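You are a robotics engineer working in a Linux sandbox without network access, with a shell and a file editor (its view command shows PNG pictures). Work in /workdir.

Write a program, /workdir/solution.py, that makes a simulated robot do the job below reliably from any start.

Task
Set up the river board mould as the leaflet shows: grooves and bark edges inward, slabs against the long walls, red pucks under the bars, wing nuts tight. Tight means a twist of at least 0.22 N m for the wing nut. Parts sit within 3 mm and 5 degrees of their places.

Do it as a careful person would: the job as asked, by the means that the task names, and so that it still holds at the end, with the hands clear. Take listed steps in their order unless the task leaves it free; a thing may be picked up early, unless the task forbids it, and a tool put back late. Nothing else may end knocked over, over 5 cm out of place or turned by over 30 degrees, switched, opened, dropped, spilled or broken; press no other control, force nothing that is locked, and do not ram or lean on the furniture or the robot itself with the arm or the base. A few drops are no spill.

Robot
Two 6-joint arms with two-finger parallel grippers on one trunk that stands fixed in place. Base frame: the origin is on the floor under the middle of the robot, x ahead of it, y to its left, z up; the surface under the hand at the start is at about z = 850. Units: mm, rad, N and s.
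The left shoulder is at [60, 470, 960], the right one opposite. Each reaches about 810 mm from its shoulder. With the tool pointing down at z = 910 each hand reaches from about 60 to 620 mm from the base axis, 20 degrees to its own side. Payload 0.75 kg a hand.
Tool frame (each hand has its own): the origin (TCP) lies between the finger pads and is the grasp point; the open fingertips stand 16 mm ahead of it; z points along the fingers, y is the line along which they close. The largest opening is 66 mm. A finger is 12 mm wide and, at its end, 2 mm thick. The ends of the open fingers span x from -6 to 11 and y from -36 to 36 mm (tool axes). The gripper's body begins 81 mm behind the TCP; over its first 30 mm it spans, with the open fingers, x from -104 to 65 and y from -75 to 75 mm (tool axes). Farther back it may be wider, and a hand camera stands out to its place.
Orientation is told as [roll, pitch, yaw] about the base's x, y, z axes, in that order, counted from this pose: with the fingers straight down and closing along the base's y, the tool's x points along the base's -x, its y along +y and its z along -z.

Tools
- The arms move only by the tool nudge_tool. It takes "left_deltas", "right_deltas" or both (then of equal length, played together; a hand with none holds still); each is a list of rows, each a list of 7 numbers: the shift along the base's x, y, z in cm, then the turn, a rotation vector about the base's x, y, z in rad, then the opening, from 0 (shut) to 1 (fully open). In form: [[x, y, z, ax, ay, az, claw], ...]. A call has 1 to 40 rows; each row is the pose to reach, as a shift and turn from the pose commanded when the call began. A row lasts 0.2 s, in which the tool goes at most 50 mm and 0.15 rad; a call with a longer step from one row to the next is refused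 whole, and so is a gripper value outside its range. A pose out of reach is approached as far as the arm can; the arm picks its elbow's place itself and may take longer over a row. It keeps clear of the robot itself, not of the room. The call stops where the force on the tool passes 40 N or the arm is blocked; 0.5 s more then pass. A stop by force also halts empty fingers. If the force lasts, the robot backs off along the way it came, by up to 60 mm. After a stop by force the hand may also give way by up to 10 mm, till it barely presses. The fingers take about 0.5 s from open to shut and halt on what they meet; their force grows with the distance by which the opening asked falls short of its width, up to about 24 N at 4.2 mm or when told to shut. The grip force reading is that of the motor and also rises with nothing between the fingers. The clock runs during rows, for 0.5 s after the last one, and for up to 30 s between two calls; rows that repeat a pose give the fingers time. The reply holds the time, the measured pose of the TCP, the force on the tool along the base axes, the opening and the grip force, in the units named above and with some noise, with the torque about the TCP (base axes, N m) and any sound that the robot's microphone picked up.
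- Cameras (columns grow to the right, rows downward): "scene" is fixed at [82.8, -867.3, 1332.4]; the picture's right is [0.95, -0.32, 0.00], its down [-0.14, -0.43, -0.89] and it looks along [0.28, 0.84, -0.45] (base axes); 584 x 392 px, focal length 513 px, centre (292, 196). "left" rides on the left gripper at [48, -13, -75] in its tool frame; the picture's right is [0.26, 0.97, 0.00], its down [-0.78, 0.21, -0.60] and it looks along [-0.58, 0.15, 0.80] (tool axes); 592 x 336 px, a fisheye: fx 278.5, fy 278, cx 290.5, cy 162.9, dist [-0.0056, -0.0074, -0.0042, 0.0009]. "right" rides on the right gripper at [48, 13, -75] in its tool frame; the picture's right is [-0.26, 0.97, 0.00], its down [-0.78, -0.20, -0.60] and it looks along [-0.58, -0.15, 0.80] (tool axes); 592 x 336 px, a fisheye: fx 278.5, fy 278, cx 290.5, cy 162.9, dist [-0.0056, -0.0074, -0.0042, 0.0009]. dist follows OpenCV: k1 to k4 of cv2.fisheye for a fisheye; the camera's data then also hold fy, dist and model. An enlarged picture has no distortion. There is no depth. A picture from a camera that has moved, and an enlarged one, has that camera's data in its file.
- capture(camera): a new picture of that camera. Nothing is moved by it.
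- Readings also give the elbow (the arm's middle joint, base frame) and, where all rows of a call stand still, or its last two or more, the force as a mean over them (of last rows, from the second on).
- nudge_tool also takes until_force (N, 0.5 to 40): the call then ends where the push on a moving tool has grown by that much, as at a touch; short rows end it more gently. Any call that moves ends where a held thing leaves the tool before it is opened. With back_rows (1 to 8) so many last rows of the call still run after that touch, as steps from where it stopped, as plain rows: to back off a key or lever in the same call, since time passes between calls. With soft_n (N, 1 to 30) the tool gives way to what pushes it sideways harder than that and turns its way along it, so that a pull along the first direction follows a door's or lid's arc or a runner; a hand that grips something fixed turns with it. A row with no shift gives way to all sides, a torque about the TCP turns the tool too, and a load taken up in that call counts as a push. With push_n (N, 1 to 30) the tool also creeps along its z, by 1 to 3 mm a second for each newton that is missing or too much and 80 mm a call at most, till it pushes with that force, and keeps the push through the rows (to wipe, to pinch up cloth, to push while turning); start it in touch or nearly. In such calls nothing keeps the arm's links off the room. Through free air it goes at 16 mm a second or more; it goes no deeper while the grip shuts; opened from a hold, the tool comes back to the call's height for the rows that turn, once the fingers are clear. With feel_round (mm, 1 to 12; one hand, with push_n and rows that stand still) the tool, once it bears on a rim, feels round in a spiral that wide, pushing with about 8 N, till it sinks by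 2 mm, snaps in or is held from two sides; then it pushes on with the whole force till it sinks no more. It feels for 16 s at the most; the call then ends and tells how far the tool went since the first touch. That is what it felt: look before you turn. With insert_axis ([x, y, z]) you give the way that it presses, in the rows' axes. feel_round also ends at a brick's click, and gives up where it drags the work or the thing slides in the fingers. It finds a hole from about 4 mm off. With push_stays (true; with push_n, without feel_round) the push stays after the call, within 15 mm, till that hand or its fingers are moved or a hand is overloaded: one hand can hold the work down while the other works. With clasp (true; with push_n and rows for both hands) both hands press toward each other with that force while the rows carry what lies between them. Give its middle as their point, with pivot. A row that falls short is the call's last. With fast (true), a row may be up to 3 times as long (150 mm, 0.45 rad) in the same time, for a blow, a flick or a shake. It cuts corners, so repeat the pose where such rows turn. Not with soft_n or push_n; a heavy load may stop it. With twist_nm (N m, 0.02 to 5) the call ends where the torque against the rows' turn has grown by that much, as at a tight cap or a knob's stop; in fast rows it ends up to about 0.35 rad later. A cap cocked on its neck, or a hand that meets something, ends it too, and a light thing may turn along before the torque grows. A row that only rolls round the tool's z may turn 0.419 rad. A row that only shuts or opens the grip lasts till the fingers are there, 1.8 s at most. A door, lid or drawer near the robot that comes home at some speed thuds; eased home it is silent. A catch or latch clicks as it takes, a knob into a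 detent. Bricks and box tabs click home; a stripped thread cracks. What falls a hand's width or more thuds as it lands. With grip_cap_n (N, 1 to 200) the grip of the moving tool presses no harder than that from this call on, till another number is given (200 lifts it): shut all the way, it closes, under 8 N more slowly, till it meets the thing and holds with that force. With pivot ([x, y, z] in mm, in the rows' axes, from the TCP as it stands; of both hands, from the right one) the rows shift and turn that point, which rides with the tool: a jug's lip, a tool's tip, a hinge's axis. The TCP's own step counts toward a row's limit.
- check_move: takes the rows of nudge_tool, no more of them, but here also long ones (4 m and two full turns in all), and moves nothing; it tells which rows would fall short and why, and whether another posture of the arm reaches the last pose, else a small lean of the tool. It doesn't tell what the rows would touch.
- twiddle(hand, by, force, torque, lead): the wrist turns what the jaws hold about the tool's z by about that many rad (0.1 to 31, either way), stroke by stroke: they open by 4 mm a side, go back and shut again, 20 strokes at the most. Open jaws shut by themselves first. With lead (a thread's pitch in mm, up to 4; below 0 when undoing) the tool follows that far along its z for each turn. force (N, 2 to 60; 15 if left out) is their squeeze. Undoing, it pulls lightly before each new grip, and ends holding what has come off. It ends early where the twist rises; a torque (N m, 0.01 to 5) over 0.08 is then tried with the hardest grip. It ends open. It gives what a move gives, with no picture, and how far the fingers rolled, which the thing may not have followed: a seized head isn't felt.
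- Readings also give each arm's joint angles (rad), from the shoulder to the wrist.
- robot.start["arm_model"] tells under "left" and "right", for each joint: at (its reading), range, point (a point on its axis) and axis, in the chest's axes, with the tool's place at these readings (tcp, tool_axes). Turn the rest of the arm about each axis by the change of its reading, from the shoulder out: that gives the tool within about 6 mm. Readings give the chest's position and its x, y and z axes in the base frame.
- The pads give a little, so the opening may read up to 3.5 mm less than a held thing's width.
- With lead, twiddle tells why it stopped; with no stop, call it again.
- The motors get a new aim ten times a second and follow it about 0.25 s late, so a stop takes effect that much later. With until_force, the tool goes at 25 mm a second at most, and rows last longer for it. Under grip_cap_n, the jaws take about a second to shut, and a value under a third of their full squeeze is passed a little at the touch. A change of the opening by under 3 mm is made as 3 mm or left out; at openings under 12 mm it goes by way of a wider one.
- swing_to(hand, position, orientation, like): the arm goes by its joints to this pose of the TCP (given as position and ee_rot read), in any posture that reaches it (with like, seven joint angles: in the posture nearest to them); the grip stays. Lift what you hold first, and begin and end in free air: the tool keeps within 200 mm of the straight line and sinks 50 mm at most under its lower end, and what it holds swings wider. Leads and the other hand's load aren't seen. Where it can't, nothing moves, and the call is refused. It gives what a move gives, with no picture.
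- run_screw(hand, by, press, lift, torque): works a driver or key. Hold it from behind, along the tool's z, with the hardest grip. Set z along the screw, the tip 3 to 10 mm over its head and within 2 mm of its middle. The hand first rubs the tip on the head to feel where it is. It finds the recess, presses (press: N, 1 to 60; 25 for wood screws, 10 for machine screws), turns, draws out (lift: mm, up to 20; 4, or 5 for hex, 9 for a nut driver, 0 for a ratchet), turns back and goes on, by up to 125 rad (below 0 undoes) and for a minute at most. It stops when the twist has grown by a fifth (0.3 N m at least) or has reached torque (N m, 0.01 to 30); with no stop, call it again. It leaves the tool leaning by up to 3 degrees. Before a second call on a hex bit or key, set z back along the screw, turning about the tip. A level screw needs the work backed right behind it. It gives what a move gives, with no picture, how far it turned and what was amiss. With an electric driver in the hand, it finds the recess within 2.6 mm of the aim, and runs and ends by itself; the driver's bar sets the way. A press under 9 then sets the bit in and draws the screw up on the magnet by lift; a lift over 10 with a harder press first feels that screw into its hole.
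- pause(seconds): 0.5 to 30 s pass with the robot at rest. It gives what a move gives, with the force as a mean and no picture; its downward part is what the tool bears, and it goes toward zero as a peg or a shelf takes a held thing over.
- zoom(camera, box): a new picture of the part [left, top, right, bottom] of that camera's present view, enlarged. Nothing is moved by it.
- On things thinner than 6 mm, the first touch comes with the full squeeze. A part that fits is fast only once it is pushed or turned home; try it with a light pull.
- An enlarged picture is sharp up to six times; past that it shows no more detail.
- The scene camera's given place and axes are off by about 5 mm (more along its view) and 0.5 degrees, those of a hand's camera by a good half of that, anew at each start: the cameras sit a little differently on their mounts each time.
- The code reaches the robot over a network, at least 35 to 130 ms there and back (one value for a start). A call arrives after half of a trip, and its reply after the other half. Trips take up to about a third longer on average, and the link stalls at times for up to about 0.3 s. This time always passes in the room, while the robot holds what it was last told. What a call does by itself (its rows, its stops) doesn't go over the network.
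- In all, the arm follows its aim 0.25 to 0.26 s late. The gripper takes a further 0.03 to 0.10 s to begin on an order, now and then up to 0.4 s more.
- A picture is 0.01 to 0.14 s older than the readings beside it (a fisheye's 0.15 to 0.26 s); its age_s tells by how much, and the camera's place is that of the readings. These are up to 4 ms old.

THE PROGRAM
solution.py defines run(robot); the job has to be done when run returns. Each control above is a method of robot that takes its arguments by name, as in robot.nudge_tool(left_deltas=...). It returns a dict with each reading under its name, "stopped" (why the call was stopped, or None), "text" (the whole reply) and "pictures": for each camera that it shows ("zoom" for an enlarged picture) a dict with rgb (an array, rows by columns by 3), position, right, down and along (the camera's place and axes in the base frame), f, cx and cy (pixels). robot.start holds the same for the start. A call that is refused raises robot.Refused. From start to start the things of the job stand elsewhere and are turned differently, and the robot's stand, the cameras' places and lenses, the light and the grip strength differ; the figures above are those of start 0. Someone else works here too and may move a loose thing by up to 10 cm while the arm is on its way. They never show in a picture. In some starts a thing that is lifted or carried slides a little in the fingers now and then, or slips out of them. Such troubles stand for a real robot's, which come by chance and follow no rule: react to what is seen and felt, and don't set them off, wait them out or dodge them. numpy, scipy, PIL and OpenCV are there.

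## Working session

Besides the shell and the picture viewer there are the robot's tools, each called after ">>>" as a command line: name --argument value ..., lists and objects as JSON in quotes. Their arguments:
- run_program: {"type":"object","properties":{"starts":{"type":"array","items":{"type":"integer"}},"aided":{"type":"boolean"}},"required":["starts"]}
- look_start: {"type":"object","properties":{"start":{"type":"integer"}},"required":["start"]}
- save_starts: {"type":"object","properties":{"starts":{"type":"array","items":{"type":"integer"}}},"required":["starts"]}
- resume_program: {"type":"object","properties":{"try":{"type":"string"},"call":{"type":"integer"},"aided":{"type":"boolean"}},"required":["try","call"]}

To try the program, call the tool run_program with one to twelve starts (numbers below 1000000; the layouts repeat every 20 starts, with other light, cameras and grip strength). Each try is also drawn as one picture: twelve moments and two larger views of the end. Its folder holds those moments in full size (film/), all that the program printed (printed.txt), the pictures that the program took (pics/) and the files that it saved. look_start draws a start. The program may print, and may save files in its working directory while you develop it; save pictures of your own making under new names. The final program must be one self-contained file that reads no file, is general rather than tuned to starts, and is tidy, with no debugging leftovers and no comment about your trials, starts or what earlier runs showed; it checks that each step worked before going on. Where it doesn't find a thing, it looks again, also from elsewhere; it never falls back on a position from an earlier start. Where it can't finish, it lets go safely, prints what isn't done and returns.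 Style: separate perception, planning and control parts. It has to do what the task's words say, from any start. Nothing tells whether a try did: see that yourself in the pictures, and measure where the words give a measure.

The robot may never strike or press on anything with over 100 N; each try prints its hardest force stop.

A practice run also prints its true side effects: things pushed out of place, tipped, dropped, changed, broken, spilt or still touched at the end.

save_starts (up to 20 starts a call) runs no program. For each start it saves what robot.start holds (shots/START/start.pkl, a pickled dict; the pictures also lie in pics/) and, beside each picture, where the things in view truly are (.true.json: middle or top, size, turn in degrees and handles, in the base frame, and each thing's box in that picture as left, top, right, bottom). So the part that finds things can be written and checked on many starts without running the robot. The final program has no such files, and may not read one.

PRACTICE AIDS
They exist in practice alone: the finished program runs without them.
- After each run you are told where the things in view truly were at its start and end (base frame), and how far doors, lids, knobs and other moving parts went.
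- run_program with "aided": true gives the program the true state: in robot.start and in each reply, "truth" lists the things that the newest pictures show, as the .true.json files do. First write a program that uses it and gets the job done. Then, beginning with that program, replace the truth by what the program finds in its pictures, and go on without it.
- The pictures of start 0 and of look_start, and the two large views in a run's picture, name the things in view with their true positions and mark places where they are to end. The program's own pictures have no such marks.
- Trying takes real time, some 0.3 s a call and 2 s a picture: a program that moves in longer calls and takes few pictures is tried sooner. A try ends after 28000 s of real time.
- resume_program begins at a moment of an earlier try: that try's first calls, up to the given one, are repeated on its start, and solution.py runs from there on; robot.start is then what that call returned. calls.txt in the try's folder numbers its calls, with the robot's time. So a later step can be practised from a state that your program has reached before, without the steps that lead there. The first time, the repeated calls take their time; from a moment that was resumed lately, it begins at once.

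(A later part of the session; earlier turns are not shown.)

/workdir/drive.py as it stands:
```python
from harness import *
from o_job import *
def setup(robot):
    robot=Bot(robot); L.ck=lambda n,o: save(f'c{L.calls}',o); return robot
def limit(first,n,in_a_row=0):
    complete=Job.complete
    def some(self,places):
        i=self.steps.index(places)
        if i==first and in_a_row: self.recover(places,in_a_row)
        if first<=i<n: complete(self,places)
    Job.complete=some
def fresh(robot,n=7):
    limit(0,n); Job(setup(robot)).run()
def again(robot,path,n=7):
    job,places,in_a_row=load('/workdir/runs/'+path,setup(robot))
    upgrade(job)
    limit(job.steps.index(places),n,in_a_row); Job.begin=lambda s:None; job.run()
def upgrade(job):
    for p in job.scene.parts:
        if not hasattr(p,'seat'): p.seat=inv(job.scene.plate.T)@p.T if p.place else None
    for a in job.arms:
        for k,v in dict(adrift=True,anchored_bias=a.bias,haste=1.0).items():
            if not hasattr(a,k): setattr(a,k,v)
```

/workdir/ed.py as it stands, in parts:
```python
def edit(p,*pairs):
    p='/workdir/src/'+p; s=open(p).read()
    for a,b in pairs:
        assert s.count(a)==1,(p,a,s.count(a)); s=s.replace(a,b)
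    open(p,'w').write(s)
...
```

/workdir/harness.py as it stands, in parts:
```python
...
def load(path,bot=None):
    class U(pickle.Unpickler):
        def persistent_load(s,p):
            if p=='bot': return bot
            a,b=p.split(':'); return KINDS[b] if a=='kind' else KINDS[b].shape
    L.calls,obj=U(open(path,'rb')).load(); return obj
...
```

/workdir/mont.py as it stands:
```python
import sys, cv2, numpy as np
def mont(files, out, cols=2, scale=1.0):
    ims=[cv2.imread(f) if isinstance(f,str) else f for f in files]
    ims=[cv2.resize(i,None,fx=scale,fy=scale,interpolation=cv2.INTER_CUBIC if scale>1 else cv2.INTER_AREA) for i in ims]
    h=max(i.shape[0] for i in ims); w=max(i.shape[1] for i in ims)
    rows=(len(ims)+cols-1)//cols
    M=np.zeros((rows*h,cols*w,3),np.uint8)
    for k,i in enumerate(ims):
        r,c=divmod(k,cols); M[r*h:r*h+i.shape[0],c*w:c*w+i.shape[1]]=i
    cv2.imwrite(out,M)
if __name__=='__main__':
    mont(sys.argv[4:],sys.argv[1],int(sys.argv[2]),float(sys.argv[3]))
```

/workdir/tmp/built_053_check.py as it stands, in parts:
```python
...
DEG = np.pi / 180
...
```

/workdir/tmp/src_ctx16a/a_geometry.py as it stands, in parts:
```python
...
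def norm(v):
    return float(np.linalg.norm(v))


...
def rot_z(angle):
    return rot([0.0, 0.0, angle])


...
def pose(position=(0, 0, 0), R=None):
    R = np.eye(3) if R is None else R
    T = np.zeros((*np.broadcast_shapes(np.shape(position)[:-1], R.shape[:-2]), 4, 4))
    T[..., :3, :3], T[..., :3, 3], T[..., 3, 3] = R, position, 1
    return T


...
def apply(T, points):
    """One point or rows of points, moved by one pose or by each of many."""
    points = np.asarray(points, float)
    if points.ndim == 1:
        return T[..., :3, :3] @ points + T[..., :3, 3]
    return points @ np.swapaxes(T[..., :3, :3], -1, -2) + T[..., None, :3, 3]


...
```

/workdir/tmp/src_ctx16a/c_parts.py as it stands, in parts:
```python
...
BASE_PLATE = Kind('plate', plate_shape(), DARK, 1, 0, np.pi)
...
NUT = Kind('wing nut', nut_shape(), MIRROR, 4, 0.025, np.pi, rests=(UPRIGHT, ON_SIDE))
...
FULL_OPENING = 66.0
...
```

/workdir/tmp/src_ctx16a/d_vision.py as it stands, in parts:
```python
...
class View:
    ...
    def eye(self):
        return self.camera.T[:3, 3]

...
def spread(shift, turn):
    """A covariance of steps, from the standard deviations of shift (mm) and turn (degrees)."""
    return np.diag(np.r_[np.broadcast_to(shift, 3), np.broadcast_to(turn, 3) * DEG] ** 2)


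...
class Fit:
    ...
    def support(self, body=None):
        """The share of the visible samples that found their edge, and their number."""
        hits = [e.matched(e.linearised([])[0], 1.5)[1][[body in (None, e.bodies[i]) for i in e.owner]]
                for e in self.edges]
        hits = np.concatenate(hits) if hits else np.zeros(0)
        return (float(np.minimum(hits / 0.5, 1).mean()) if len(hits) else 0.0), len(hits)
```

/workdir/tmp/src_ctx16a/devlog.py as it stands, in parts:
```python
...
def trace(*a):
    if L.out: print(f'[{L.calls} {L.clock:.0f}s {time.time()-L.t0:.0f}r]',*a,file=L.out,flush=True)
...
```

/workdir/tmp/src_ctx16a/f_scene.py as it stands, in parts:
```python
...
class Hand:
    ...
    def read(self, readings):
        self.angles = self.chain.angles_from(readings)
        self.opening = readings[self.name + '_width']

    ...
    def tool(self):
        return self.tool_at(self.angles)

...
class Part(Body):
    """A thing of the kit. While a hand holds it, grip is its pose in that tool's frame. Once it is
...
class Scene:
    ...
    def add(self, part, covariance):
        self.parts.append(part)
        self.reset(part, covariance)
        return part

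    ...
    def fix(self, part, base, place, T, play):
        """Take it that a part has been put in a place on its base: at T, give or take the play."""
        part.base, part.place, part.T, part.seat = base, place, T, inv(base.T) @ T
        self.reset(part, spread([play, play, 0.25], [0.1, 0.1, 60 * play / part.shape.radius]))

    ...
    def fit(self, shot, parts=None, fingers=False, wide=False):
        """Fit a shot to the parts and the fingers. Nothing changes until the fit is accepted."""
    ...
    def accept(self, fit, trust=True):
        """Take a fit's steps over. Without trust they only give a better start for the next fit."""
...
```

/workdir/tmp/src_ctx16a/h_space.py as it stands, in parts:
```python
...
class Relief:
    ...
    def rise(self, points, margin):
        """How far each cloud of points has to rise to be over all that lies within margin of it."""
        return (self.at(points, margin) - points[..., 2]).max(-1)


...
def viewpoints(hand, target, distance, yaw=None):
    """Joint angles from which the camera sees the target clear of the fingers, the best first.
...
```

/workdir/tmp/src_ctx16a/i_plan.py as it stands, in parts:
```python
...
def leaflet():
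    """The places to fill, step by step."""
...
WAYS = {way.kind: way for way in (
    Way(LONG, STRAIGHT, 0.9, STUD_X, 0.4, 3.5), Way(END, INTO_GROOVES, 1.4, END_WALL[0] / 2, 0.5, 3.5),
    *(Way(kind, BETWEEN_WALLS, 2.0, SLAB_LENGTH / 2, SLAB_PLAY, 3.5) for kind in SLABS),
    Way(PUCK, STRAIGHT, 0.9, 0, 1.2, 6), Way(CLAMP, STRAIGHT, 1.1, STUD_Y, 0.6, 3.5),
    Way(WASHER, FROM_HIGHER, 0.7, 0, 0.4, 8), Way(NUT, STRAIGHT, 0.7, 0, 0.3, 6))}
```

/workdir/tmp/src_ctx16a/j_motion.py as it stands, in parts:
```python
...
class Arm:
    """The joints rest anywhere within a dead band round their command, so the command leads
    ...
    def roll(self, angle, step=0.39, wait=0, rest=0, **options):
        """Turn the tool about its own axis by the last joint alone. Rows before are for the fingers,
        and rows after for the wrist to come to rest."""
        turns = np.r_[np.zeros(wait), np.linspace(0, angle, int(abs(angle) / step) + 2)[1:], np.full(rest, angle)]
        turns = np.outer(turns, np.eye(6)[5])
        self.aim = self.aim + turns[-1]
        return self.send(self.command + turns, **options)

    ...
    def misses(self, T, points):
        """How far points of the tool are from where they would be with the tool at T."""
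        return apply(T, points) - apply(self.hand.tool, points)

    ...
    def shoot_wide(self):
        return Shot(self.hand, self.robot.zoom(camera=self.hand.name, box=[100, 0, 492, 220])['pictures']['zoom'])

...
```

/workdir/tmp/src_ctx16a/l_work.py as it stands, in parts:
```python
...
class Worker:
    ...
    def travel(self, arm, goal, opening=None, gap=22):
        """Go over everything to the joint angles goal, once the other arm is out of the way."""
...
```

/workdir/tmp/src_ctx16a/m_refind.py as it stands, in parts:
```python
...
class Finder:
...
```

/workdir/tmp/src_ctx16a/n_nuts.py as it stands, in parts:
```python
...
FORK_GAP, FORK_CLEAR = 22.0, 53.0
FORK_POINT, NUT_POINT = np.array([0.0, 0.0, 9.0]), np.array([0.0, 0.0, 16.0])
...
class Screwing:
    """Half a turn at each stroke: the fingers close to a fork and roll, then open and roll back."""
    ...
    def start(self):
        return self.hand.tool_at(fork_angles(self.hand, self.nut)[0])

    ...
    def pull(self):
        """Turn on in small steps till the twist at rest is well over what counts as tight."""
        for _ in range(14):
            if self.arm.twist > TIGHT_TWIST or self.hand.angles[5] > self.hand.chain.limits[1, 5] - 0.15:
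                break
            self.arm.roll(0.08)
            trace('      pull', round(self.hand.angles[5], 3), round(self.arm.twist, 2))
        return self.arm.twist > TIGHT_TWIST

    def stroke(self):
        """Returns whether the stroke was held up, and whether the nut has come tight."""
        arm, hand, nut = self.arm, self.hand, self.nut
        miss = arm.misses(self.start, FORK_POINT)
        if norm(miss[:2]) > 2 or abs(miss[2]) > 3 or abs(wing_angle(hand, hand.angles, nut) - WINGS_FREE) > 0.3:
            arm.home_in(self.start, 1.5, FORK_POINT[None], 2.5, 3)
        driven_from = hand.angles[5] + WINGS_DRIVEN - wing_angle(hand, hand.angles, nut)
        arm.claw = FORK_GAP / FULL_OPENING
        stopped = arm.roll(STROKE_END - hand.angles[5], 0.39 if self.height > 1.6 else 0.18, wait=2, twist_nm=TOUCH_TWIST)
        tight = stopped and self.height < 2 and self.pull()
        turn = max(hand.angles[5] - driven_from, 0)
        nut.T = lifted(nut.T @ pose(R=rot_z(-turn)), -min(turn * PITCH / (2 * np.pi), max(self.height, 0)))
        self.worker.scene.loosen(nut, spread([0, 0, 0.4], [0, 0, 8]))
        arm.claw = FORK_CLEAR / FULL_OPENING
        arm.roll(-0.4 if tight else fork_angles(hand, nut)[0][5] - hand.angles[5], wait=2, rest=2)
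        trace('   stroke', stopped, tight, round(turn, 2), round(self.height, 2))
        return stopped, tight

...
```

```bash
cd /workdir; grep -n "class Hand" -A62 src/f_scene.py; grep -n "class Scene" -A22 src/f_scene.py; grep -n "def raised_angles" -A14 src/h_space.py;  grep -n "def route" -A36 src/h_space.py
```

```text
7:class Hand:
8-    """Where an arm's tool and camera truly are: its chain, corrected by estimated errors."""
9-
10-    JOINT, BASE, WRIST, MOUNT, DRIFT = (slice(a, b) for a, b in ((0, 22), (22, 25), (25, 31), (31, 37), (37, 43)))
11-    DRIFT_SPREAD = spread(0.35, 0.1)
12-    PRIOR = block_diag(np.diag((np.r_[1, 1, 1, 2.5, 2.5, 2.5, [0.25] * 6, 0.1, 0.2, 0.4, 0.4, 0.08, 0.15, 0.6, 0.6,
13-                                      0.25, 0.25] * DEG) ** 2),
14-                       np.eye(3) * 3.0 ** 2, spread(1.5, 1.0), spread(2.5, 0.3), DRIFT_SPREAD)
15-
16-    def __init__(self, start, name):
17-        self.name, self.chain = name, Chain(start, name)
18-        self.errors = np.zeros(len(self.PRIOR))
19-        self.given_mount = inv(pose_from_readings(start, name)) @ pose_from_picture(start['pictures'][name])
20-        self.lens = start['pictures'][name]
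21-        self.part = None
22-        self.read(start)
23-        self.drift_angles = self.angles
24-
25-    def read(self, readings):
26-        self.angles = self.chain.angles_from(readings)
27-        self.opening = readings[self.name + '_width']
28-
29-    def shift(self, step):
30-        self.errors = self.errors + step
31-
32-    def _torques(self, frames, mass, centre, last=5):
33-        _, points, axes = frames
34-        return (np.cross(centre[..., None, :] - points, -EZ) * axes).sum(-1) * (np.arange(6) <= last) * mass * 0.00981
35-
36-    def own_torques(self, angles):
37-        """What the arm's own weight does to each joint, roughly, in N m."""
38-        T, points, _ = frames = self.chain.frames(angles)
39-        upper_arm, forearm = points[..., 1:3, :].mean(-2), points[..., 2:5:2, :].mean(-2)
40-        return self._torques(frames, 0.8, upper_arm, 1) + self._torques(frames, 0.8, forearm, 2) \
41-            + self._torques(frames, 0.9, apply(T, (-10, 0, -110)))
42-
43-    def load_torques(self, angles):
44-        """What the weight of the held part does to each joint, in N m."""
45-        if not self.part:
46-            return np.zeros(angles.shape)
47-        frames = self.chain.frames(angles)
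48-        return self._torques(frames, self.part.kind.mass, apply(frames[0] @ self.part.grip, self.part.shape.centre))
49-
50-    def _joint_terms(self, angles):
51-        """What the joints' errors grow with: offsets, angles, own weight, the load, and play in the wrist."""
52-        own, load = self.own_torques(angles), self.load_torques(angles)
53-        causes = [(np.ones(angles.shape), 0, 6), (angles - self.chain.home, 0, 6), (own - [0, 6, 4, 0, 0, 0], 1, 5), (load, 1, 5),
54-                  (np.tanh((own + load) / 0.1), 3, 5)]
55-        return np.concatenate([(size[..., None] * np.eye(6))[..., first:end] for size, first, end in causes], -1)
56-
57-    def fade(self, angles):
58-        """How much of the error that the last picture left unexplained still holds at these angles."""
59-        return np.exp(-np.linalg.norm(angles - self.drift_angles, axis=-1) / 0.5)
60-
61-    def tool_at(self, angles):
62-        T = self.chain.forward(angles + self._joint_terms(angles) @ self.errors[self.JOINT])
63-        T = T @ stepped(np.eye(4), self.errors[self.WRIST])
64-        return stepped(shifted(T, self.errors[self.BASE]), np.multiply.outer(self.fade(angles), self.errors[self.DRIFT]))
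65-
66-    def tool_rates(self, angles):
67-        terms = self._joint_terms(angles)
68-        joints = self.chain.jacobian(angles + terms @ self.errors[self.JOINT]) @ terms
69-        return np.c_[joints, np.eye(6, 3), own_axes(self.tool_at(angles)), np.zeros((6, 6)), np.eye(6) * self.fade(angles)]
122:class Scene:
123-    def __init__(self, start):
124-        self.blocks, self.covariance = {}, np.zeros((0, 0))
125-        self.hands = [Hand(start, name) for name in ('left', 'right')]
126-        for hand in self.hands:
127-            self.reset(hand, Hand.PRIOR)
128-        self.parts, self.plate, self.board_on_plate = [], None, np.eye(4)
129-
130-    @property
131-    def board(self):
132-        """The frame of the board and the furniture, which is the mould's as long as that stays where it was."""
133-        return self.plate.T @ self.board_on_plate
134-
135-    def reset(self, thing, covariance):
136-        """Forget what was known about a thing's error, or take a new thing in."""
137-        if thing not in self.blocks:
138-            self.blocks[thing] = slice(len(self.covariance), len(self.covariance) + len(covariance))
139-            self.covariance = block_diag(self.covariance, covariance)
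140-        block = self.blocks[thing]
141-        self.covariance[block], self.covariance[:, block] = 0, 0
142-        self.covariance[block, block] = covariance
143-
144-    def loosen(self, part, covariance, pivot=None):
123:def raised_angles(hand, angles, heights):
124-    """Joint angles that hold the tool so much higher, and nearer to the shoulder where it is out of reach."""
125-    chain = hand.chain
126-    T = lifted(chain.forward(angles), heights)
127-    wrist = chain.wrist(T)
128-    reach = np.maximum(np.linalg.norm(chain.wrist(chain.forward(angles)), axis=-1), sum(chain.lengths[1:3]) - 10)
129-    share = np.sqrt(np.maximum(reach ** 2 - wrist[..., 2] ** 2, 1)) / np.linalg.norm(wrist[..., :2], axis=-1)
130-    raised = chain.inverse(shifted(T, wrist * [1, 1, 0] * (np.minimum(share, 1)[..., None] - 1)))
131-    return np.clip(angles + wrap(raised - angles), *chain.limits)
132-
133-
134-def arched(heights):
135-    """The lowest arch that lies over a row of heights."""
136-    stations = np.arange(len(heights))
137-    points = np.vstack([np.c_[stations, heights], [[0, -1], [stations[-1], -1]]])
142:def route(hand, relief, goal, cloud, gap=22, margin=18):
143-    """A path of joint angles to the goal that arches over everything on the way, and over a part
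144-    that may have been moved there."""
145-    direct = np.linspace(hand.angles, goal, int(np.abs(goal - hand.angles) @ [35, 35, 25, 12, 12, 9]) + 3)
146-    heights = np.zeros(len(direct))
147-    for _ in range(3):
148-        points = apply(hand.tool_at(raised_angles(hand, direct, heights)), cloud)
149-        rise = np.maximum(relief.rise(points, margin), relief.board_top + LONG_WALL[2] - 8 - points[..., 2].min(-1))
150-        heights = arched(np.clip(heights + rise + gap, heights, 250))
151-    return [*raised_angles(hand, direct, heights), goal]
152-
153-
154-def viewpoints(hand, target, distance, yaw=None):
155-    """Joint angles from which the camera sees the target clear of the fingers, the best first.
156-    Steep views are preferred, and the tool's yaw is to be near the given one."""
157-    radial = heading(target - hand.chain.shoulder)
158-    turns, leans = np.meshgrid(np.arange(-165, 166, 15) * DEG, np.arange(-20, 61, 5) * DEG)
159-    turns, leans = turns.ravel(), leans.ravel()
160-    R = rot_z(radial) @ axis_turns(1, -leans) @ axis_turns(2, turns) @ TOOL_DOWN
161-    sight = R @ hand.mount[:3, :3] @ unit([0, -0.3, 1])
162-    angles = hand.chain.inverse(pose(target - sight * distance - R @ hand.mount[:3, 3], R))
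163-    wanted = radial + wrap(-hand.angles[5]) if yaw is None else yaw
164-    cost = 4 * np.arccos(-sight[:, 2]) ** 2 + strain(hand.chain, angles) \
165-        + np.abs(wrap(radial + turns - wanted)) * (0.3 if yaw is None else 3)
166-    return [angles[i] for i in np.argsort(cost) if np.isfinite(cost[i])]
167-
168-
169-def lookout(hand, tool, targets):
170-    """A pose of the loaded tool near the given one, from which its camera sees past the load to the targets."""
171-    view = View(hand.lens, Frame(np.eye(4)))
172-    points = (targets[:, None] + box_corners((-7, 0, 7), (-7, 0, 7), (0, -8))).reshape(-1, 3)
173-    reach = np.linspace(-1, 1, 7) * (60 if hand.part.shape.big else 30)
174-    shifts = box_corners(reach, reach, (0, 25))
175-    costs = np.linalg.norm(shifts, axis=1) / 120 + strain(hand.chain, hand.angles_for(shifted(tool, shifts))) / 4
176-    for i, T in enumerate(shifted(tool, shifts)):
177-        view.camera.T, view.screens = T @ hand.mount, [hand.gripper(T), Body('load', hand.part.shape, T @ hand.part.grip, 2)]
178-        seen = (view.shows(points, 8) & ~view.hidden(points)).reshape(len(targets), -1).mean(1)
```

```bash
cd /workdir; cat > tmp/x142.py <<'E'
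import sys; sys.path.insert(0,'/workdir')
from drive import *
def prep(robot):
    sc=Scene(pickle.load(open('/workdir/shots/142/start.pkl','rb')))
    for h in sc.hands: h.read(robot.start)
    arm=Arm(robot,sc,sc.hands[0]); arm.claw=FORK_GAP/FULL_OPENING
    L.rec=lambda a:None; L.out=open(os.devnull,'w')
    def say(label):
        r=arm.reply; h=arm.hand
        print(label,'roll',h.angles[5].round(2),'tw',round(arm.twist,2),'w',r['left_width'],'ff',r['left_finger_force'],'pt',apply(h.tool,FORK_POINT).round(1),'F',r['left_force'],(r.get('stopped') or '')[:60])
    def pic(label):
        r=robot.zoom(camera='left',box=[180,50,400,270]); cv2.imwrite(f'x_{label}.png',r['pictures']['zoom']['rgb'][...,::-1])
        print('   truth',[(t['name'][:9],t.get('middle')) for t in r.get('truth',[]) if 'nut' in t['name']])
    return sc,arm,say,pic
def pulls(arm,say,pic,n=14,pics=()):
    say('start')
    for i in range(n):
        arm.roll(0.08); say(f'pull {i}')
        if i in pics: pic(f'p{i:02d}')
E
cat > solution.py <<'E'
import sys; sys.path[:0]=['/workdir','/workdir/tmp']
from x142 import *
def run(robot):
    sc,arm,say,pic=prep(robot)
    pulls(arm,say,pic,14,(0,3,6,9,11,13))
    arm.claw=FORK_CLEAR/FULL_OPENING
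    arm.roll(0.17-arm.hand.angles[5],wait=2,rest=2); say('back'); pic('q0')
    try: arm.rise(45)
    except Stopped as e: print(e)
    say('rose'); pic('q1')
E
python3 -c "import json;print(json.load(open('shots/142/pics/000_left.true.json')))" | cut -c1-500
```

```text
{'time_s': 0.0, 'things': [{'name': 'long mould wall', 'centre': [577.0, -40.0, 882.0], 'size': [340.0, 25.0, 40.0], 'yaw': -96.0, 'tilt': 0, 'foot_top_z': [862.0, 902.0], 'box': [86, 176, 297, 264]}, {'name': 'end wall', 'centre': [483.0, 377.0, 882.0], 'size': [20.0, 162.0, 40.0], 'yaw': -96.0, 'tilt': 0, 'foot_top_z': [862.0, 902.0], 'box': [425, 220, 454, 255]}, {'name': 'clamp bar', 'centre': [440.0, -249.0, 870.0], 'size': [28.0, 210.0, 16.0], 'yaw': -96.0, 'tilt': 0, 'foot_top_z': [862.0,
```

>>> resume_program --try "056_start142" --call 1076 --aided true

```text
start 142: the program ran to its end; ended at 2002 s after 24 calls; force stops 0; side effects: none; picture: runs/058_start142/film.png
truly, at the start (base frame, mm): long mould wall middle [577.0, -40.0, 882.0], turned -96.0 degrees; end wall middle [483.0, 377.0, 882.0], turned -96.0 degrees; clamp bar middle [440.0, -249.0, 870.0], turned -96.0 degrees; long mould wall middle [636.0, -46.0, 882.0], turned 84.0 degrees; end wall middle [568.0, 421.0, 882.0], turned -96.0 degrees; clamp bar middle [434.0, -309.0, 870.0], turned -96.0 degrees; walnut slab middle [505.0, 200.0, 874.0], turned 174.0 degrees; ash slab middle [515.0, 291.0, 874.0], turned 174.0 degrees; pressure puck middle [333.0, -359.0, 869.0], turned -96.0 degrees; wide washer middle [328.0, -411.0, 871.0], turned -96.0 degrees; pressure puck middle [403.0, -366.0, 869.0], turned -96.0 degrees; wide washer middle [397.0, -418.0, 871.0], turned -96.0 degrees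; pressure puck middle [507.0, -366.0, 869.0], turned -17.0 degrees; wide washer middle [467.0, -425.0, 871.0], turned -96.0 degrees; pressure puck middle [573.0, -386.0, 869.0], turned -176.0 degrees; wide washer middle [537.0, -433.0, 871.0], turned -96.0 degrees
truly, at the end (base frame, mm): long mould wall middle [340.0, -16.0, 899.0], turned -96.0 degrees; end wall middle [443.0, 126.0, 899.0], turned 85.0 degrees; clamp bar middle [420.0, -104.0, 927.0], turned -96.0 degrees; long mould wall middle [516.0, -32.0, 899.0], turned 84.0 degrees; end wall middle [411.0, -173.0, 899.0], turned 85.0 degrees; clamp bar middle [437.0, 56.0, 927.0], turned -96.0 degrees; walnut slab middle [380.0, -21.0, 891.0], turned -96.0 degrees; ash slab middle [475.0, -27.0, 891.0], turned 84.0 degrees; pressure puck middle [366.0, -99.0, 911.0], turned -26.0 degrees; wide washer middle [507.0, -112.0, 936.0], turned 84.0 degrees; pressure puck middle [472.0, -110.0, 911.0], turned 33.0 degrees; wide washer middle [332.0, -95.0, 936.0], turned 163.0 degrees; wide washer middle [349.0, 64.0, 936.0], turned 82.0 degrees; pressure puck middle [490.0, 50.0, 911.0], turned -122.0 degrees; wide washer middle [523.0, 46.0, 936.0], turned 35.0 degrees; wing nut middle [507.0, -112.0, 947.0], turned -24.0 degrees
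start roll -0.36 tw 0.05 w 21.6 ff 0.5 pt [524.5  48.7 963.1] F [-6.0, 5.7, -1.6] stopped in row 14 (left hand): the held thing left the tool;
pull 0 roll -0.31 tw 0.26 w 22.1 ff 1.8 pt [525.   48.4 962.9] F [0.0, 0.1, 5.0] 
   truth [('walnut sl', None)]
pull 1 roll -0.21 tw 0.03 w 21.4 ff 0.0 pt [524.9  50.1 962.7] F [-5.4, 6.0, -2.0] 
pull 2 roll -0.13 tw 0.06 w 21.6 ff 0.7 pt [524.8  50.3 962.4] F [-0.7, -0.4, 5.2] 
pull 3 roll -0.05 tw 0.11 w 21.9 ff 1.9 pt [524.3  50.9 962.2] F [-8.5, 8.6, -2.6] 
   truth [('walnut sl', None)]
pull 4 roll 0.03 tw 0.09 w 21.6 ff 0.8 pt [524.6  52.1 963.1] F [-7.1, 7.2, 1.1] 
pull 5 roll 0.1 tw 0.16 w 21.6 ff 0.5 pt [524.9  52.3 962.4] F [-2.5, 3.1, 7.5] 
pull 6 roll 0.18 tw 0.16 w 21.6 ff 0.7 pt [525.3  53.5 961.2] F [-2.1, 2.0, 4.8] 
   truth [('walnut sl', None)]
pull 7 roll 0.26 tw 0.21 w 22.1 ff 1.6 pt [525.6  53.8 961.2] F [-5.0, 6.6, 4.4] 
pull 8 roll 0.36 tw -0.05 w 21.9 ff 0.9 pt [526.8  53.6 962.1] F [-0.9, 3.2, 8.1] 
pull 9 roll 0.43 tw 0.01 w 21.6 ff 0.6 pt [527.2  52.9 962.8] F [-4.1, 5.5, -1.0] 
   truth [('walnut sl', None)]
pull 10 roll 0.52 tw -0.01 w 21.6 ff 0.3 pt [528.   51.4 963.1] F [4.9, -2.8, 5.7] 
pull 11 roll 0.59 tw 0.02 w 21.6 ff 1.0 pt [527.7  51.1 963.2] F [-3.5, 3.7, -0.9] 
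   truth [('walnut sl', None)]
pull 12 roll 0.67 tw 0.01 w 21.6 ff 0.7 pt [527.4  51.  963.6] F [-2.6, 3.9, -0.4] 
pull 13 roll 0.75 tw 0.05 w 21.6 ff 0.7 pt [527.3  50.8 963.7] F [-3.3, 3.0, -0.9] 
   truth [('walnut sl', None)]
back roll 0.18 tw -0.03 w 52.7 ff 0.1 pt [525.7  48.8 961.7] F [4.3, -5.2, 2.0] 
   truth [('walnut sl', None)]
rose roll 0.18 tw 0.04 w 52.7 ff 0.1 pt [520.8  53.8 995.2] F [10.4, -9.4, 2.6] 
   truth [('walnut sl', None)]
```

```bash
cd /workdir; cp tmp/built_056.py solution.py; python3 mont.py tmp/a.png 4 0.62 runs/058_start142/x_*.png; ls runs/058_start142/x_*
```

```text
runs/058_start142/x_p00.png
runs/058_start142/x_p03.png
runs/058_start142/x_p06.png
runs/058_start142/x_p09.png
runs/058_start142/x_p11.png
runs/058_start142/x_p13.png
runs/058_start142/x_q0.png
runs/058_start142/x_q1.png
```

View /workdir/tmp/a.png

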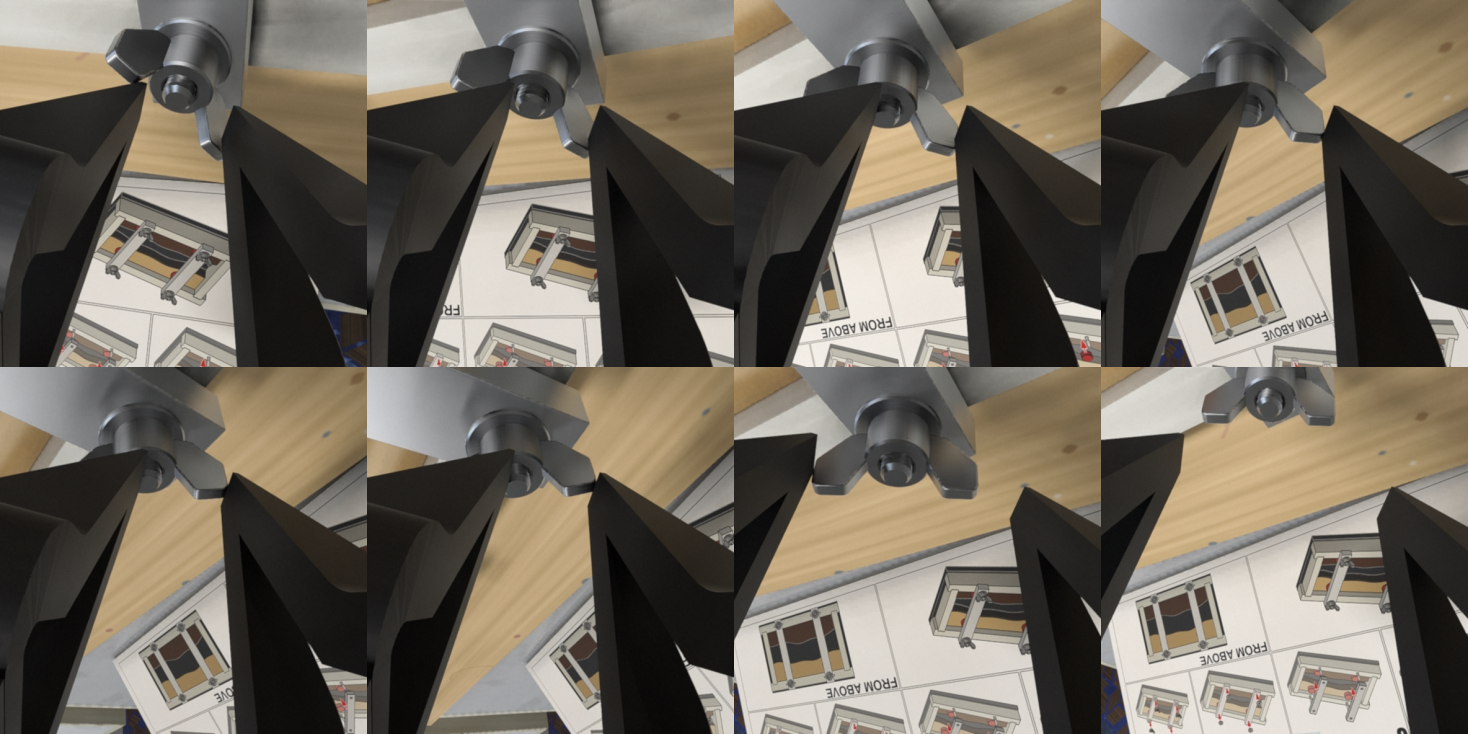

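```bash
cd /workdir; cat > solution.py <<'E'
import sys; sys.path[:0]=['/workdir','/workdir/tmp']
from x142 import *
def run(robot):
    sc,arm,say,pic=prep(robot)
    pulls(arm,say,pic,14)
    arm.claw=FORK_CLEAR/FULL_OPENING
    arm.roll(0.16-arm.hand.angles[5],wait=2,rest=2); say('back')
    try: arm.rise(45)
    except Stopped as e: print(e)
    say('rose'); pic('q1')
E
```

```text
(no output)
```

>>> resume_program --try "056_start142" --call 1076 --aided true

```text
start 142: the program ran to its end; ended at 2001 s after 17 calls; force stops 0; side effects: none; picture: runs/059_start142/film.png
truly, at the start (base frame, mm): long mould wall middle [577.0, -40.0, 882.0], turned -96.0 degrees; end wall middle [483.0, 377.0, 882.0], turned -96.0 degrees; clamp bar middle [440.0, -249.0, 870.0], turned -96.0 degrees; long mould wall middle [636.0, -46.0, 882.0], turned 84.0 degrees; end wall middle [568.0, 421.0, 882.0], turned -96.0 degrees; clamp bar middle [434.0, -309.0, 870.0], turned -96.0 degrees; walnut slab middle [505.0, 200.0, 874.0], turned 174.0 degrees; ash slab middle [515.0, 291.0, 874.0], turned 174.0 degrees; pressure puck middle [333.0, -359.0, 869.0], turned -96.0 degrees; wide washer middle [328.0, -411.0, 871.0], turned -96.0 degrees; pressure puck middle [403.0, -366.0, 869.0], turned -96.0 degrees; wide washer middle [397.0, -418.0, 871.0], turned -96.0 degrees; pressure puck middle [507.0, -366.0, 869.0], turned -17.0 degrees; wide washer middle [467.0, -425.0, 871.0], turned -96.0 degrees; pressure puck middle [573.0, -386.0, 869.0], turned -176.0 degrees; wide washer middle [537.0, -433.0, 871.0], turned -96.0 degrees
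truly, at the end (base frame, mm): long mould wall middle [336.0, -15.0, 899.0], turned -95.0 degrees; end wall middle [437.0, 129.0, 899.0], turned 86.0 degrees; clamp bar middle [419.0, -102.0, 927.0], turned -95.0 degrees; long mould wall middle [512.0, -28.0, 899.0], turned 85.0 degrees; end wall middle [411.0, -171.0, 899.0], turned 86.0 degrees; clamp bar middle [431.0, 59.0, 927.0], turned -94.0 degrees; walnut slab middle [376.0, -19.0, 891.0], turned -95.0 degrees; ash slab middle [472.0, -24.0, 891.0], turned 85.0 degrees; pressure puck middle [364.0, -98.0, 911.0], turned -25.0 degrees; wide washer middle [505.0, -108.0, 936.0], turned 85.0 degrees; pressure puck middle [471.0, -106.0, 911.0], turned 34.0 degrees; wide washer middle [331.0, -95.0, 936.0], turned 165.0 degrees; wide washer middle [343.0, 65.0, 936.0], turned 84.0 degrees; pressure puck middle [485.0, 54.0, 911.0], turned -121.0 degrees; wide washer middle [517.0, 51.0, 936.0], turned 37.0 degrees; wing nut middle [505.0, -108.0, 947.0], turned -23.0 degrees
start roll -0.36 tw 0.05 w 21.6 ff 0.5 pt [524.5  48.7 963.1] F [-6.0, 5.7, -1.6] stopped in row 14 (left hand): the held thing left the tool;
pull 0 roll -0.31 tw 0.26 w 22.1 ff 1.8 pt [525.   48.4 962.9] F [0.3, -0.6, 5.0] 
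pull 1 roll -0.23 tw 0.32 w 23.0 ff 3.7 pt [524.5  48.7 963. ] F [-4.6, 3.3, -4.2] 
pull 2 roll -0.15 tw 0.44 w 23.2 ff 5.4 pt [524.7  48.4 963.3] F [-6.9, 5.9, -6.6] 
pull 3 roll -0.08 tw 0.51 w 23.5 ff 6.1 pt [525.2  48.  963.7] F [6.6, -5.5, 8.6] 
pull 4 roll -0.01 tw 0.54 w 23.9 ff 7.0 pt [525.4  47.9 964.3] F [1.1, -1.5, 5.2] 
pull 5 roll 0.1 tw 0.24 w 22.5 ff 3.4 pt [524.6  46.9 965.5] F [-3.3, 1.4, -6.3] 
pull 6 roll 0.17 tw 0.27 w 22.5 ff 3.4 pt [524.6  45.7 965.6] F [-3.9, 1.3, -7.0] 
pull 7 roll 0.25 tw 0.28 w 22.1 ff 1.8 pt [523.9  44.6 966.4] F [-1.5, -2.1, -5.4] 
pull 8 roll 0.33 tw 0.29 w 21.9 ff 1.2 pt [523.8  43.3 966.5] F [6.9, -11.0, 5.8] 
pull 9 roll 0.41 tw 0.27 w 21.4 ff 0.0 pt [523.3  42.1 967. ] F [1.4, -3.1, -2.8] 
pull 10 roll 0.49 tw 0.3 w 20.9 ff 0.0 pt [522.8  40.9 967.1] F [4.8, -8.1, 0.9] 
pull 11 roll 0.58 tw 0.29 w 20.9 ff 0.1 pt [522.1  39.7 967.4] F [7.0, -9.9, 0.8] 
pull 12 roll 0.65 tw 0.34 w 20.7 ff 0.0 pt [522.   39.  967.6] F [6.6, -11.3, 2.3] 
pull 13 roll 0.74 tw 0.22 w 20.9 ff 0.0 pt [521.4  38.3 967.9] F [8.8, -13.3, 7.1] 
back roll 0.19 tw -0.01 w 53.1 ff 0.1 pt [526.2  49.1 969.8] F [-2.7, 3.1, -0.3] 
rose roll 0.19 tw -0.06 w 53.1 ff 0.1 pt [ 519.4   55.3 1007.4] F [7.5, -6.5, 0.7] 
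   truth [('walnut sl', None), ('wing nut', None)]
```

```bash
cd /workdir; cat >> tmp/x142.py <<'E'
def world(robot):
    """Free the hand, then a calibrated scene with the whole mould."""
    robot=Bot(robot); L.ck=lambda *a:None
    sc=Scene(pickle.load(open('/workdir/shots/142/start.pkl','rb')))
    for h in sc.hands: h.read(robot.start)
    arms=[Arm(robot,sc,h) for h in sc.hands]; arm=arms[0]; arms[1].parked=True
    arm.claw=FORK_GAP/FULL_OPENING; arm.roll(-0.6); arm.claw=FORK_CLEAR/FULL_OPENING; arm.rise(70)
    T=pose((428,-24,879),rot_z(-96*DEG))
    sc.plate=sc.add(Part(BASE_PLATE,T),spread([1.5,1.5,0.3],[0.1,0.1,0.5])); sc.board_on_plate=np.eye(4)
    steps=leaflet()
    for p in list(itertools.chain(*steps))[:16]:
        part=sc.add(Part(p.kind,T@p.T),spread(1,1)); sc.fix(part,sc.plate,p,T@p.T,WAYS[p.kind].play)
    w=Worker(sc,arms); F=Finder(w)
    shots=[]
    for at,dist,yaw in ((T[:3,3],300,0),(T[:3,3],280,-60),(np.array([500,30,920.]),220,-30),(np.array([480,40,920.]),200,-100)):
        goals=viewpoints(arm.hand,at,dist,yaw*DEG)
        if goals: w.travel(arm,goals[0],FULL_OPENING); shots.append(arm.shoot_wide())
    now=arm.hand.angles
    for r in range(3):
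        for s in shots:
            s.hand.angles=s.angles
            if r==0: sc.accept(sc.fit(s,[],fingers=True,wide=True),False)
            for k in range(2 if r==0 else 1):
                f=sc.fit(s,fingers=True,wide=True); sc.accept(f,r>1)
            if r==2: print('cal',np.round(f.support(),2))
    arm.hand.angles=now
    nuts=[]
    for p in steps[6]:
        P=sc.plate.T@p.T; part=sc.add(Part(NUT,P),spread(1,1)); sc.fix(part,sc.plate,p,P,0.3); nuts.append(part)
    return robot,sc,w,F,sorted(nuts,key=lambda n:norm(n.at-[523,46,937]))
def stress(w,nut,n,lift=0):
    for i in range(n):
        trace('=== test',i); s=Screwing(w,nut); nut.tight=False
        try: s.run(); print(i,'tight',L.calls)
        except Setback as e:
            print(i,'setback',e,L.calls); trace('!!!',e)
            if isinstance(e,Stopped): return
E
cat > tmp/e16c.py <<'E'
import sys; sys.path.insert(0,'/workdir')
from ed import *
edit('n_nuts.py',
("trace('      pull', round(self.hand.angles[5], 3), round(self.arm.twist, 2))","trace('      pull', round(self.hand.angles[5], 3), self.arm.misses(self.start, FORK_POINT), self.hand.opening, round(self.arm.twist, 2))"),
("        arm.claw = FORK_GAP / FULL_OPENING\n","        trace('      fork', hand.angles, arm.misses(self.start, FORK_POINT), 'lean', np.arccos(-hand.tool[2, 2]) / DEG)\n        arm.claw = FORK_GAP / FULL_OPENING\n"),
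("        tight = stopped and self.height < 2 and self.pull()\n","        trace('      rolled', round(hand.angles[5], 2), arm.misses(self.start, FORK_POINT), round(arm.twist, 2))\n        tight = stopped and self.height < 2 and self.pull()\n"))
E
python3 tmp/e16c.py
cat > solution.py <<'E'
import sys; sys.path[:0]=['/workdir','/workdir/tmp']
from x142 import *
def run(robot):
    robot,sc,w,F,nuts=world(robot)
    stress(w,nuts[0],8)
E
```

```text
(no output)
```

>>> resume_program --try "056_start142" --call 1076

```text
start 142: the program ran to its end; ended at 2193 s after 105 calls; force stops 0; side effects: none; picture: runs/060_start142/film.png
truly, at the start (base frame, mm): long mould wall middle [577.0, -40.0, 882.0], turned -96.0 degrees; end wall middle [483.0, 377.0, 882.0], turned -96.0 degrees; clamp bar middle [440.0, -249.0, 870.0], turned -96.0 degrees; long mould wall middle [636.0, -46.0, 882.0], turned 84.0 degrees; end wall middle [568.0, 421.0, 882.0], turned -96.0 degrees; clamp bar middle [434.0, -309.0, 870.0], turned -96.0 degrees; walnut slab middle [505.0, 200.0, 874.0], turned 174.0 degrees; ash slab middle [515.0, 291.0, 874.0], turned 174.0 degrees; pressure puck middle [333.0, -359.0, 869.0], turned -96.0 degrees; wide washer middle [328.0, -411.0, 871.0], turned -96.0 degrees; pressure puck middle [403.0, -366.0, 869.0], turned -96.0 degrees; wide washer middle [397.0, -418.0, 871.0], turned -96.0 degrees; pressure puck middle [507.0, -366.0, 869.0], turned -17.0 degrees; wide washer middle [467.0, -425.0, 871.0], turned -96.0 degrees; pressure puck middle [573.0, -386.0, 869.0], turned -176.0 degrees; wide washer middle [537.0, -433.0, 871.0], turned -96.0 degrees
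truly, at the end (base frame, mm): long mould wall middle [346.0, -15.0, 899.0], turned -98.0 degrees; end wall middle [452.0, 123.0, 899.0], turned 83.0 degrees; clamp bar middle [424.0, -106.0, 927.0], turned -98.0 degrees; long mould wall middle [521.0, -37.0, 899.0], turned 82.0 degrees; end wall middle [412.0, -175.0, 899.0], turned 83.0 degrees; clamp bar middle [445.0, 53.0, 927.0], turned -97.0 degrees; walnut slab middle [385.0, -21.0, 891.0], turned -98.0 degrees; ash slab middle [480.0, -31.0, 891.0], turned 83.0 degrees; pressure puck middle [369.0, -99.0, 911.0], turned -28.0 degrees; wide washer middle [510.0, -117.0, 936.0], turned 82.0 degrees; pressure puck middle [475.0, -113.0, 911.0], turned 31.0 degrees; wide washer middle [336.0, -95.0, 936.0], turned 162.0 degrees; wide washer middle [357.0, 64.0, 936.0], turned 81.0 degrees; pressure puck middle [497.0, 46.0, 911.0], turned -123.0 degrees; wide washer middle [530.0, 41.0, 936.0], turned 34.0 degrees; wing nut middle [509.0, -117.0, 947.0], turned -26.0 degrees
cal [   0.79 1365.  ]
cal [   0.78 1268.  ]
cal [  0.75 973.  ]
cal [   0.75 1267.  ]
0 tight 23
1 tight 34
2 tight 44
3 tight 59
4 tight 70
5 tight 80
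6 tight 92
7 tight 105
```

```bash
cd /workdir; cp tmp/built_056.py solution.py; ./lg runs/060_start142 | grep -v " fit \| slips " | cut -c1-140 | head -130
```

```text
runs/060_start142
[11 2004s] === test 0
[14 2027s] saw nut 0.63 [0.43 0.04 -0.03 0.01 0.01 128.94]
[15 2035s] fork [-0.75 -0.58 0.51 0.01 1.29 -1.13] [0.56 1.65 2.59] lean 20.072095252097235
[16 2038s] STOPPED nudge_tool stopped in row 9 (left hand): the torque grew by the amount asked; the commanded pose is now the measured one
[16 2038s] rolled -0.34 [1.01 1.52 -4.01] -0.04
[17 2038s] pull -0.292 [0.88 2.31 -0.19] 22.8 0.19
[18 2039s] pull -0.212 [1.39 1.83 -4.45] 23.2 0.23
[19 2040s] pull -0.134 [1.28 1.77 -6.62] 23.7 0.34
[20 2041s] pull -0.071 [1.07 1.82 -7.04] 24.6 0.6
[21 2043s] stroke True True 0.39 -0.03
[23 2046s] saw nut 0.71 [-0.91 0.25 -0.02 0.01 -0.01 7.64]
[23 2046s] === test 1
[26 2053s] saw nut 0.69 [0.23 -0.52 -0.03 -0. -0. 0.2]
[27 2055s] fork [-0.75 -0.58 0.5 0.02 1.3 -0.88] [0.57 0.37 -1.47] lean 20.09825154099906
[28 2057s] STOPPED nudge_tool stopped in row 9 (left hand): the torque grew by the amount asked; the commanded pose is now the measured one
[28 2057s] rolled -0.15 [0.38 2.35 -3.31] 0.05
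[29 2059s] pull -0.09 [-0.12 2.3 -2.99] 23.0 0.01
[30 2060s] pull -0.029 [0.11 2.68 -3.19] 23.2 0.38
[31 2061s] pull 0.023 [0.06 2.68 -3.29] 24.2 0.77
[32 2063s] stroke True True 0.22 -0.09
[34 2065s] saw nut 0.66 [-0.22 0.24 -0.11 0. -0.01 2.86]
[34 2065s] === test 2
[37 2072s] saw nut 0.68 [0.08 -0.06 0.07 0. -0. 0.28]
[38 2074s] fork [-0.75 -0.58 0.51 0.02 1.3 -0.71] [-0.25 0.02 2.64] lean 19.843183050237315
[39 2076s] STOPPED nudge_tool stopped in row 9 (left hand): the torque grew by the amount asked; the commanded pose is now the measured one
[39 2076s] rolled 0.1 [3.34 3.52 1.02] 0.07
[40 2077s] pull 0.153 [4.11 2.9 0.65] 23.9 0.27
[41 2078s] pull 0.207 [4.39 3.06 0.79] 24.8 0.57
[42 2080s] stroke True True 0.24 -0.15
[44 2082s] saw nut 0.65 [0.19 -0.01 -0.06 0. 0. 6.02]
[44 2082s] === test 3
[47 2089s] saw nut 0.69 [0.06 -0.34 0. -0. 0. 0.53]
[48 2091s] fork [-0.75 -0.58 0.51 0.03 1.3 -0.59] [0.05 -0.75 2.71] lean 19.837319239966497
[49 2094s] STOPPED nudge_tool stopped in row 9 (left hand): the torque grew by the amount asked; the commanded pose is now the measured one
[49 2094s] rolled 0.22 [4.47 2.48 4.21] 0.01
[50 2095s] pull 0.264 [4.62 2.5 4.32] 24.4 0.36
[51 2096s] pull 0.341 [5.57 1.86 4.58] 25.1 0.34
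[52 2097s] pull 0.421 [6.18 1.13 4.94] 25.5 0.43
[53 2098s] pull 0.498 [6.76 0.38 5.46] 25.8 0.45
[54 2099s] pull 0.588 [6.29 -0.34 6.21] 26.0 0.33
[55 2100s] pull 0.653 [6.09 -0.9 6.64] 26.0 0.49
[56 2101s] pull 0.715 [5.87 -1.46 6.69] 26.0 0.71
[57 2103s] stroke True True 0.63 -0.2
[59 2105s] saw nut 0.63 [4.44 -3.16 -0.01 -0. -0. 29.88]
[59 2105s] === test 4
[63 2117s] saw nut 0.72 [0.23 -0.21 0.03 -0. 0. 0.42]
[64 2119s] fork [-0.75 -0.55 0.46 0.02 1.3 -0.49] [-0.51 0.67 0.59] lean 20.85708708483713
[65 2122s] STOPPED nudge_tool stopped in row 9 (left hand): the torque grew by the amount asked; the commanded pose is now the measured one
[65 2122s] rolled 0.55 [5.84 -0.16 5.92] 0.0
[66 2122s] pull 0.598 [5.75 -0.35 6.34] 25.8 0.44
[67 2123s] pull 0.655 [5.83 -0.9 6.49] 25.8 0.71
[68 2125s] stroke True True 0.47 -0.18
[70 2128s] saw nut 0.66 [2.79 -1.85 -0.02 -0. -0. 26.07]
[70 2128s] === test 5
[73 2138s] saw nut 0.77 [0.37 -0.15 0.05 0. -0. 0.5]
[74 2140s] fork [-0.75 -0.56 0.47 0.02 1.27 -0.49] [-0.76 0.14 -0.] lean 22.101792417813034
[75 2143s] STOPPED nudge_tool stopped in row 9 (left hand): the torque grew by the amount asked; the commanded pose is now the measured one
[75 2143s] rolled 0.25 [3.98 2.67 -1.44] 0.27
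[76 2143s] pull 0.298 [3.89 2.81 -2.12] 23.9 0.5
[77 2145s] pull 0.369 [4.52 2.43 -1.87] 25.3 0.6
[78 2147s] stroke True True 0.18 -0.16
[80 2150s] saw nut 0.75 [0.6 -0.49 -0.04 -0. 0. 7.49]
[80 2150s] === test 6
[83 2157s] saw nut 0.82 [0.31 -0.02 0.14 0. 0. 0.46]
[84 2159s] home 0 [-0.86 0.37 6.96] 0.6
[85 2160s] home 1 [0.59 0.06 5.28] 0.4
[86 2162s] home 2 [0.24 -0.6 2.85] 0.3
[86 2162s] fork [-0.75 -0.58 0.52 0.02 1.23 -0.46] [0.24 -0.6 2.85] lean 22.760320179079233
[87 2164s] STOPPED nudge_tool stopped in row 9 (left hand): the torque grew by the amount asked; the commanded pose is now the measured one
[87 2164s] rolled 0.3 [5.02 2.09 0.83] 0.21
[88 2165s] pull 0.348 [5.47 1.92 0.56] 24.6 0.51
[89 2166s] pull 0.404 [5.25 1.95 0.52] 26.0 0.87
[90 2168s] stroke True True 0.18 -0.05
[92 2170s] saw nut 0.61 [-1.57 1.11 -0.15 0. -0. 8.65]
[92 2170s] === test 7
[95 2178s] saw nut 0.63 [0.49 -0.58 -0.13 -0. -0. 0.36]
[96 2180s] home 0 [0.73 0.47 3.19] 0.1
[97 2181s] home 1 [1.33 -0.12 3.31] 0.3
[98 2183s] home 2 [0.72 0.09 -4.68] 0.1
[99 2184s] fork [-0.75 -0.56 0.48 0.02 1.27 -0.44] [0.19 0.44 -0.16] lean 22.111431001836955
[100 2186s] STOPPED nudge_tool stopped in row 9 (left hand): the torque grew by the amount asked; the commanded pose is now the measured one
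[100 2186s] rolled 0.36 [3.86 2.82 1.75] 0.07
[101 2187s] pull 0.399 [3.8 2.89 1.87] 24.2 0.31
[102 2188s] pull 0.456 [4.4 2.45 2.02] 24.6 0.72
[103 2190s] stroke True True 0.21 -0.34
[105 2193s] saw nut 0.59 [0.81 -0.26 -0.01 -0. 0. 6.53]
```

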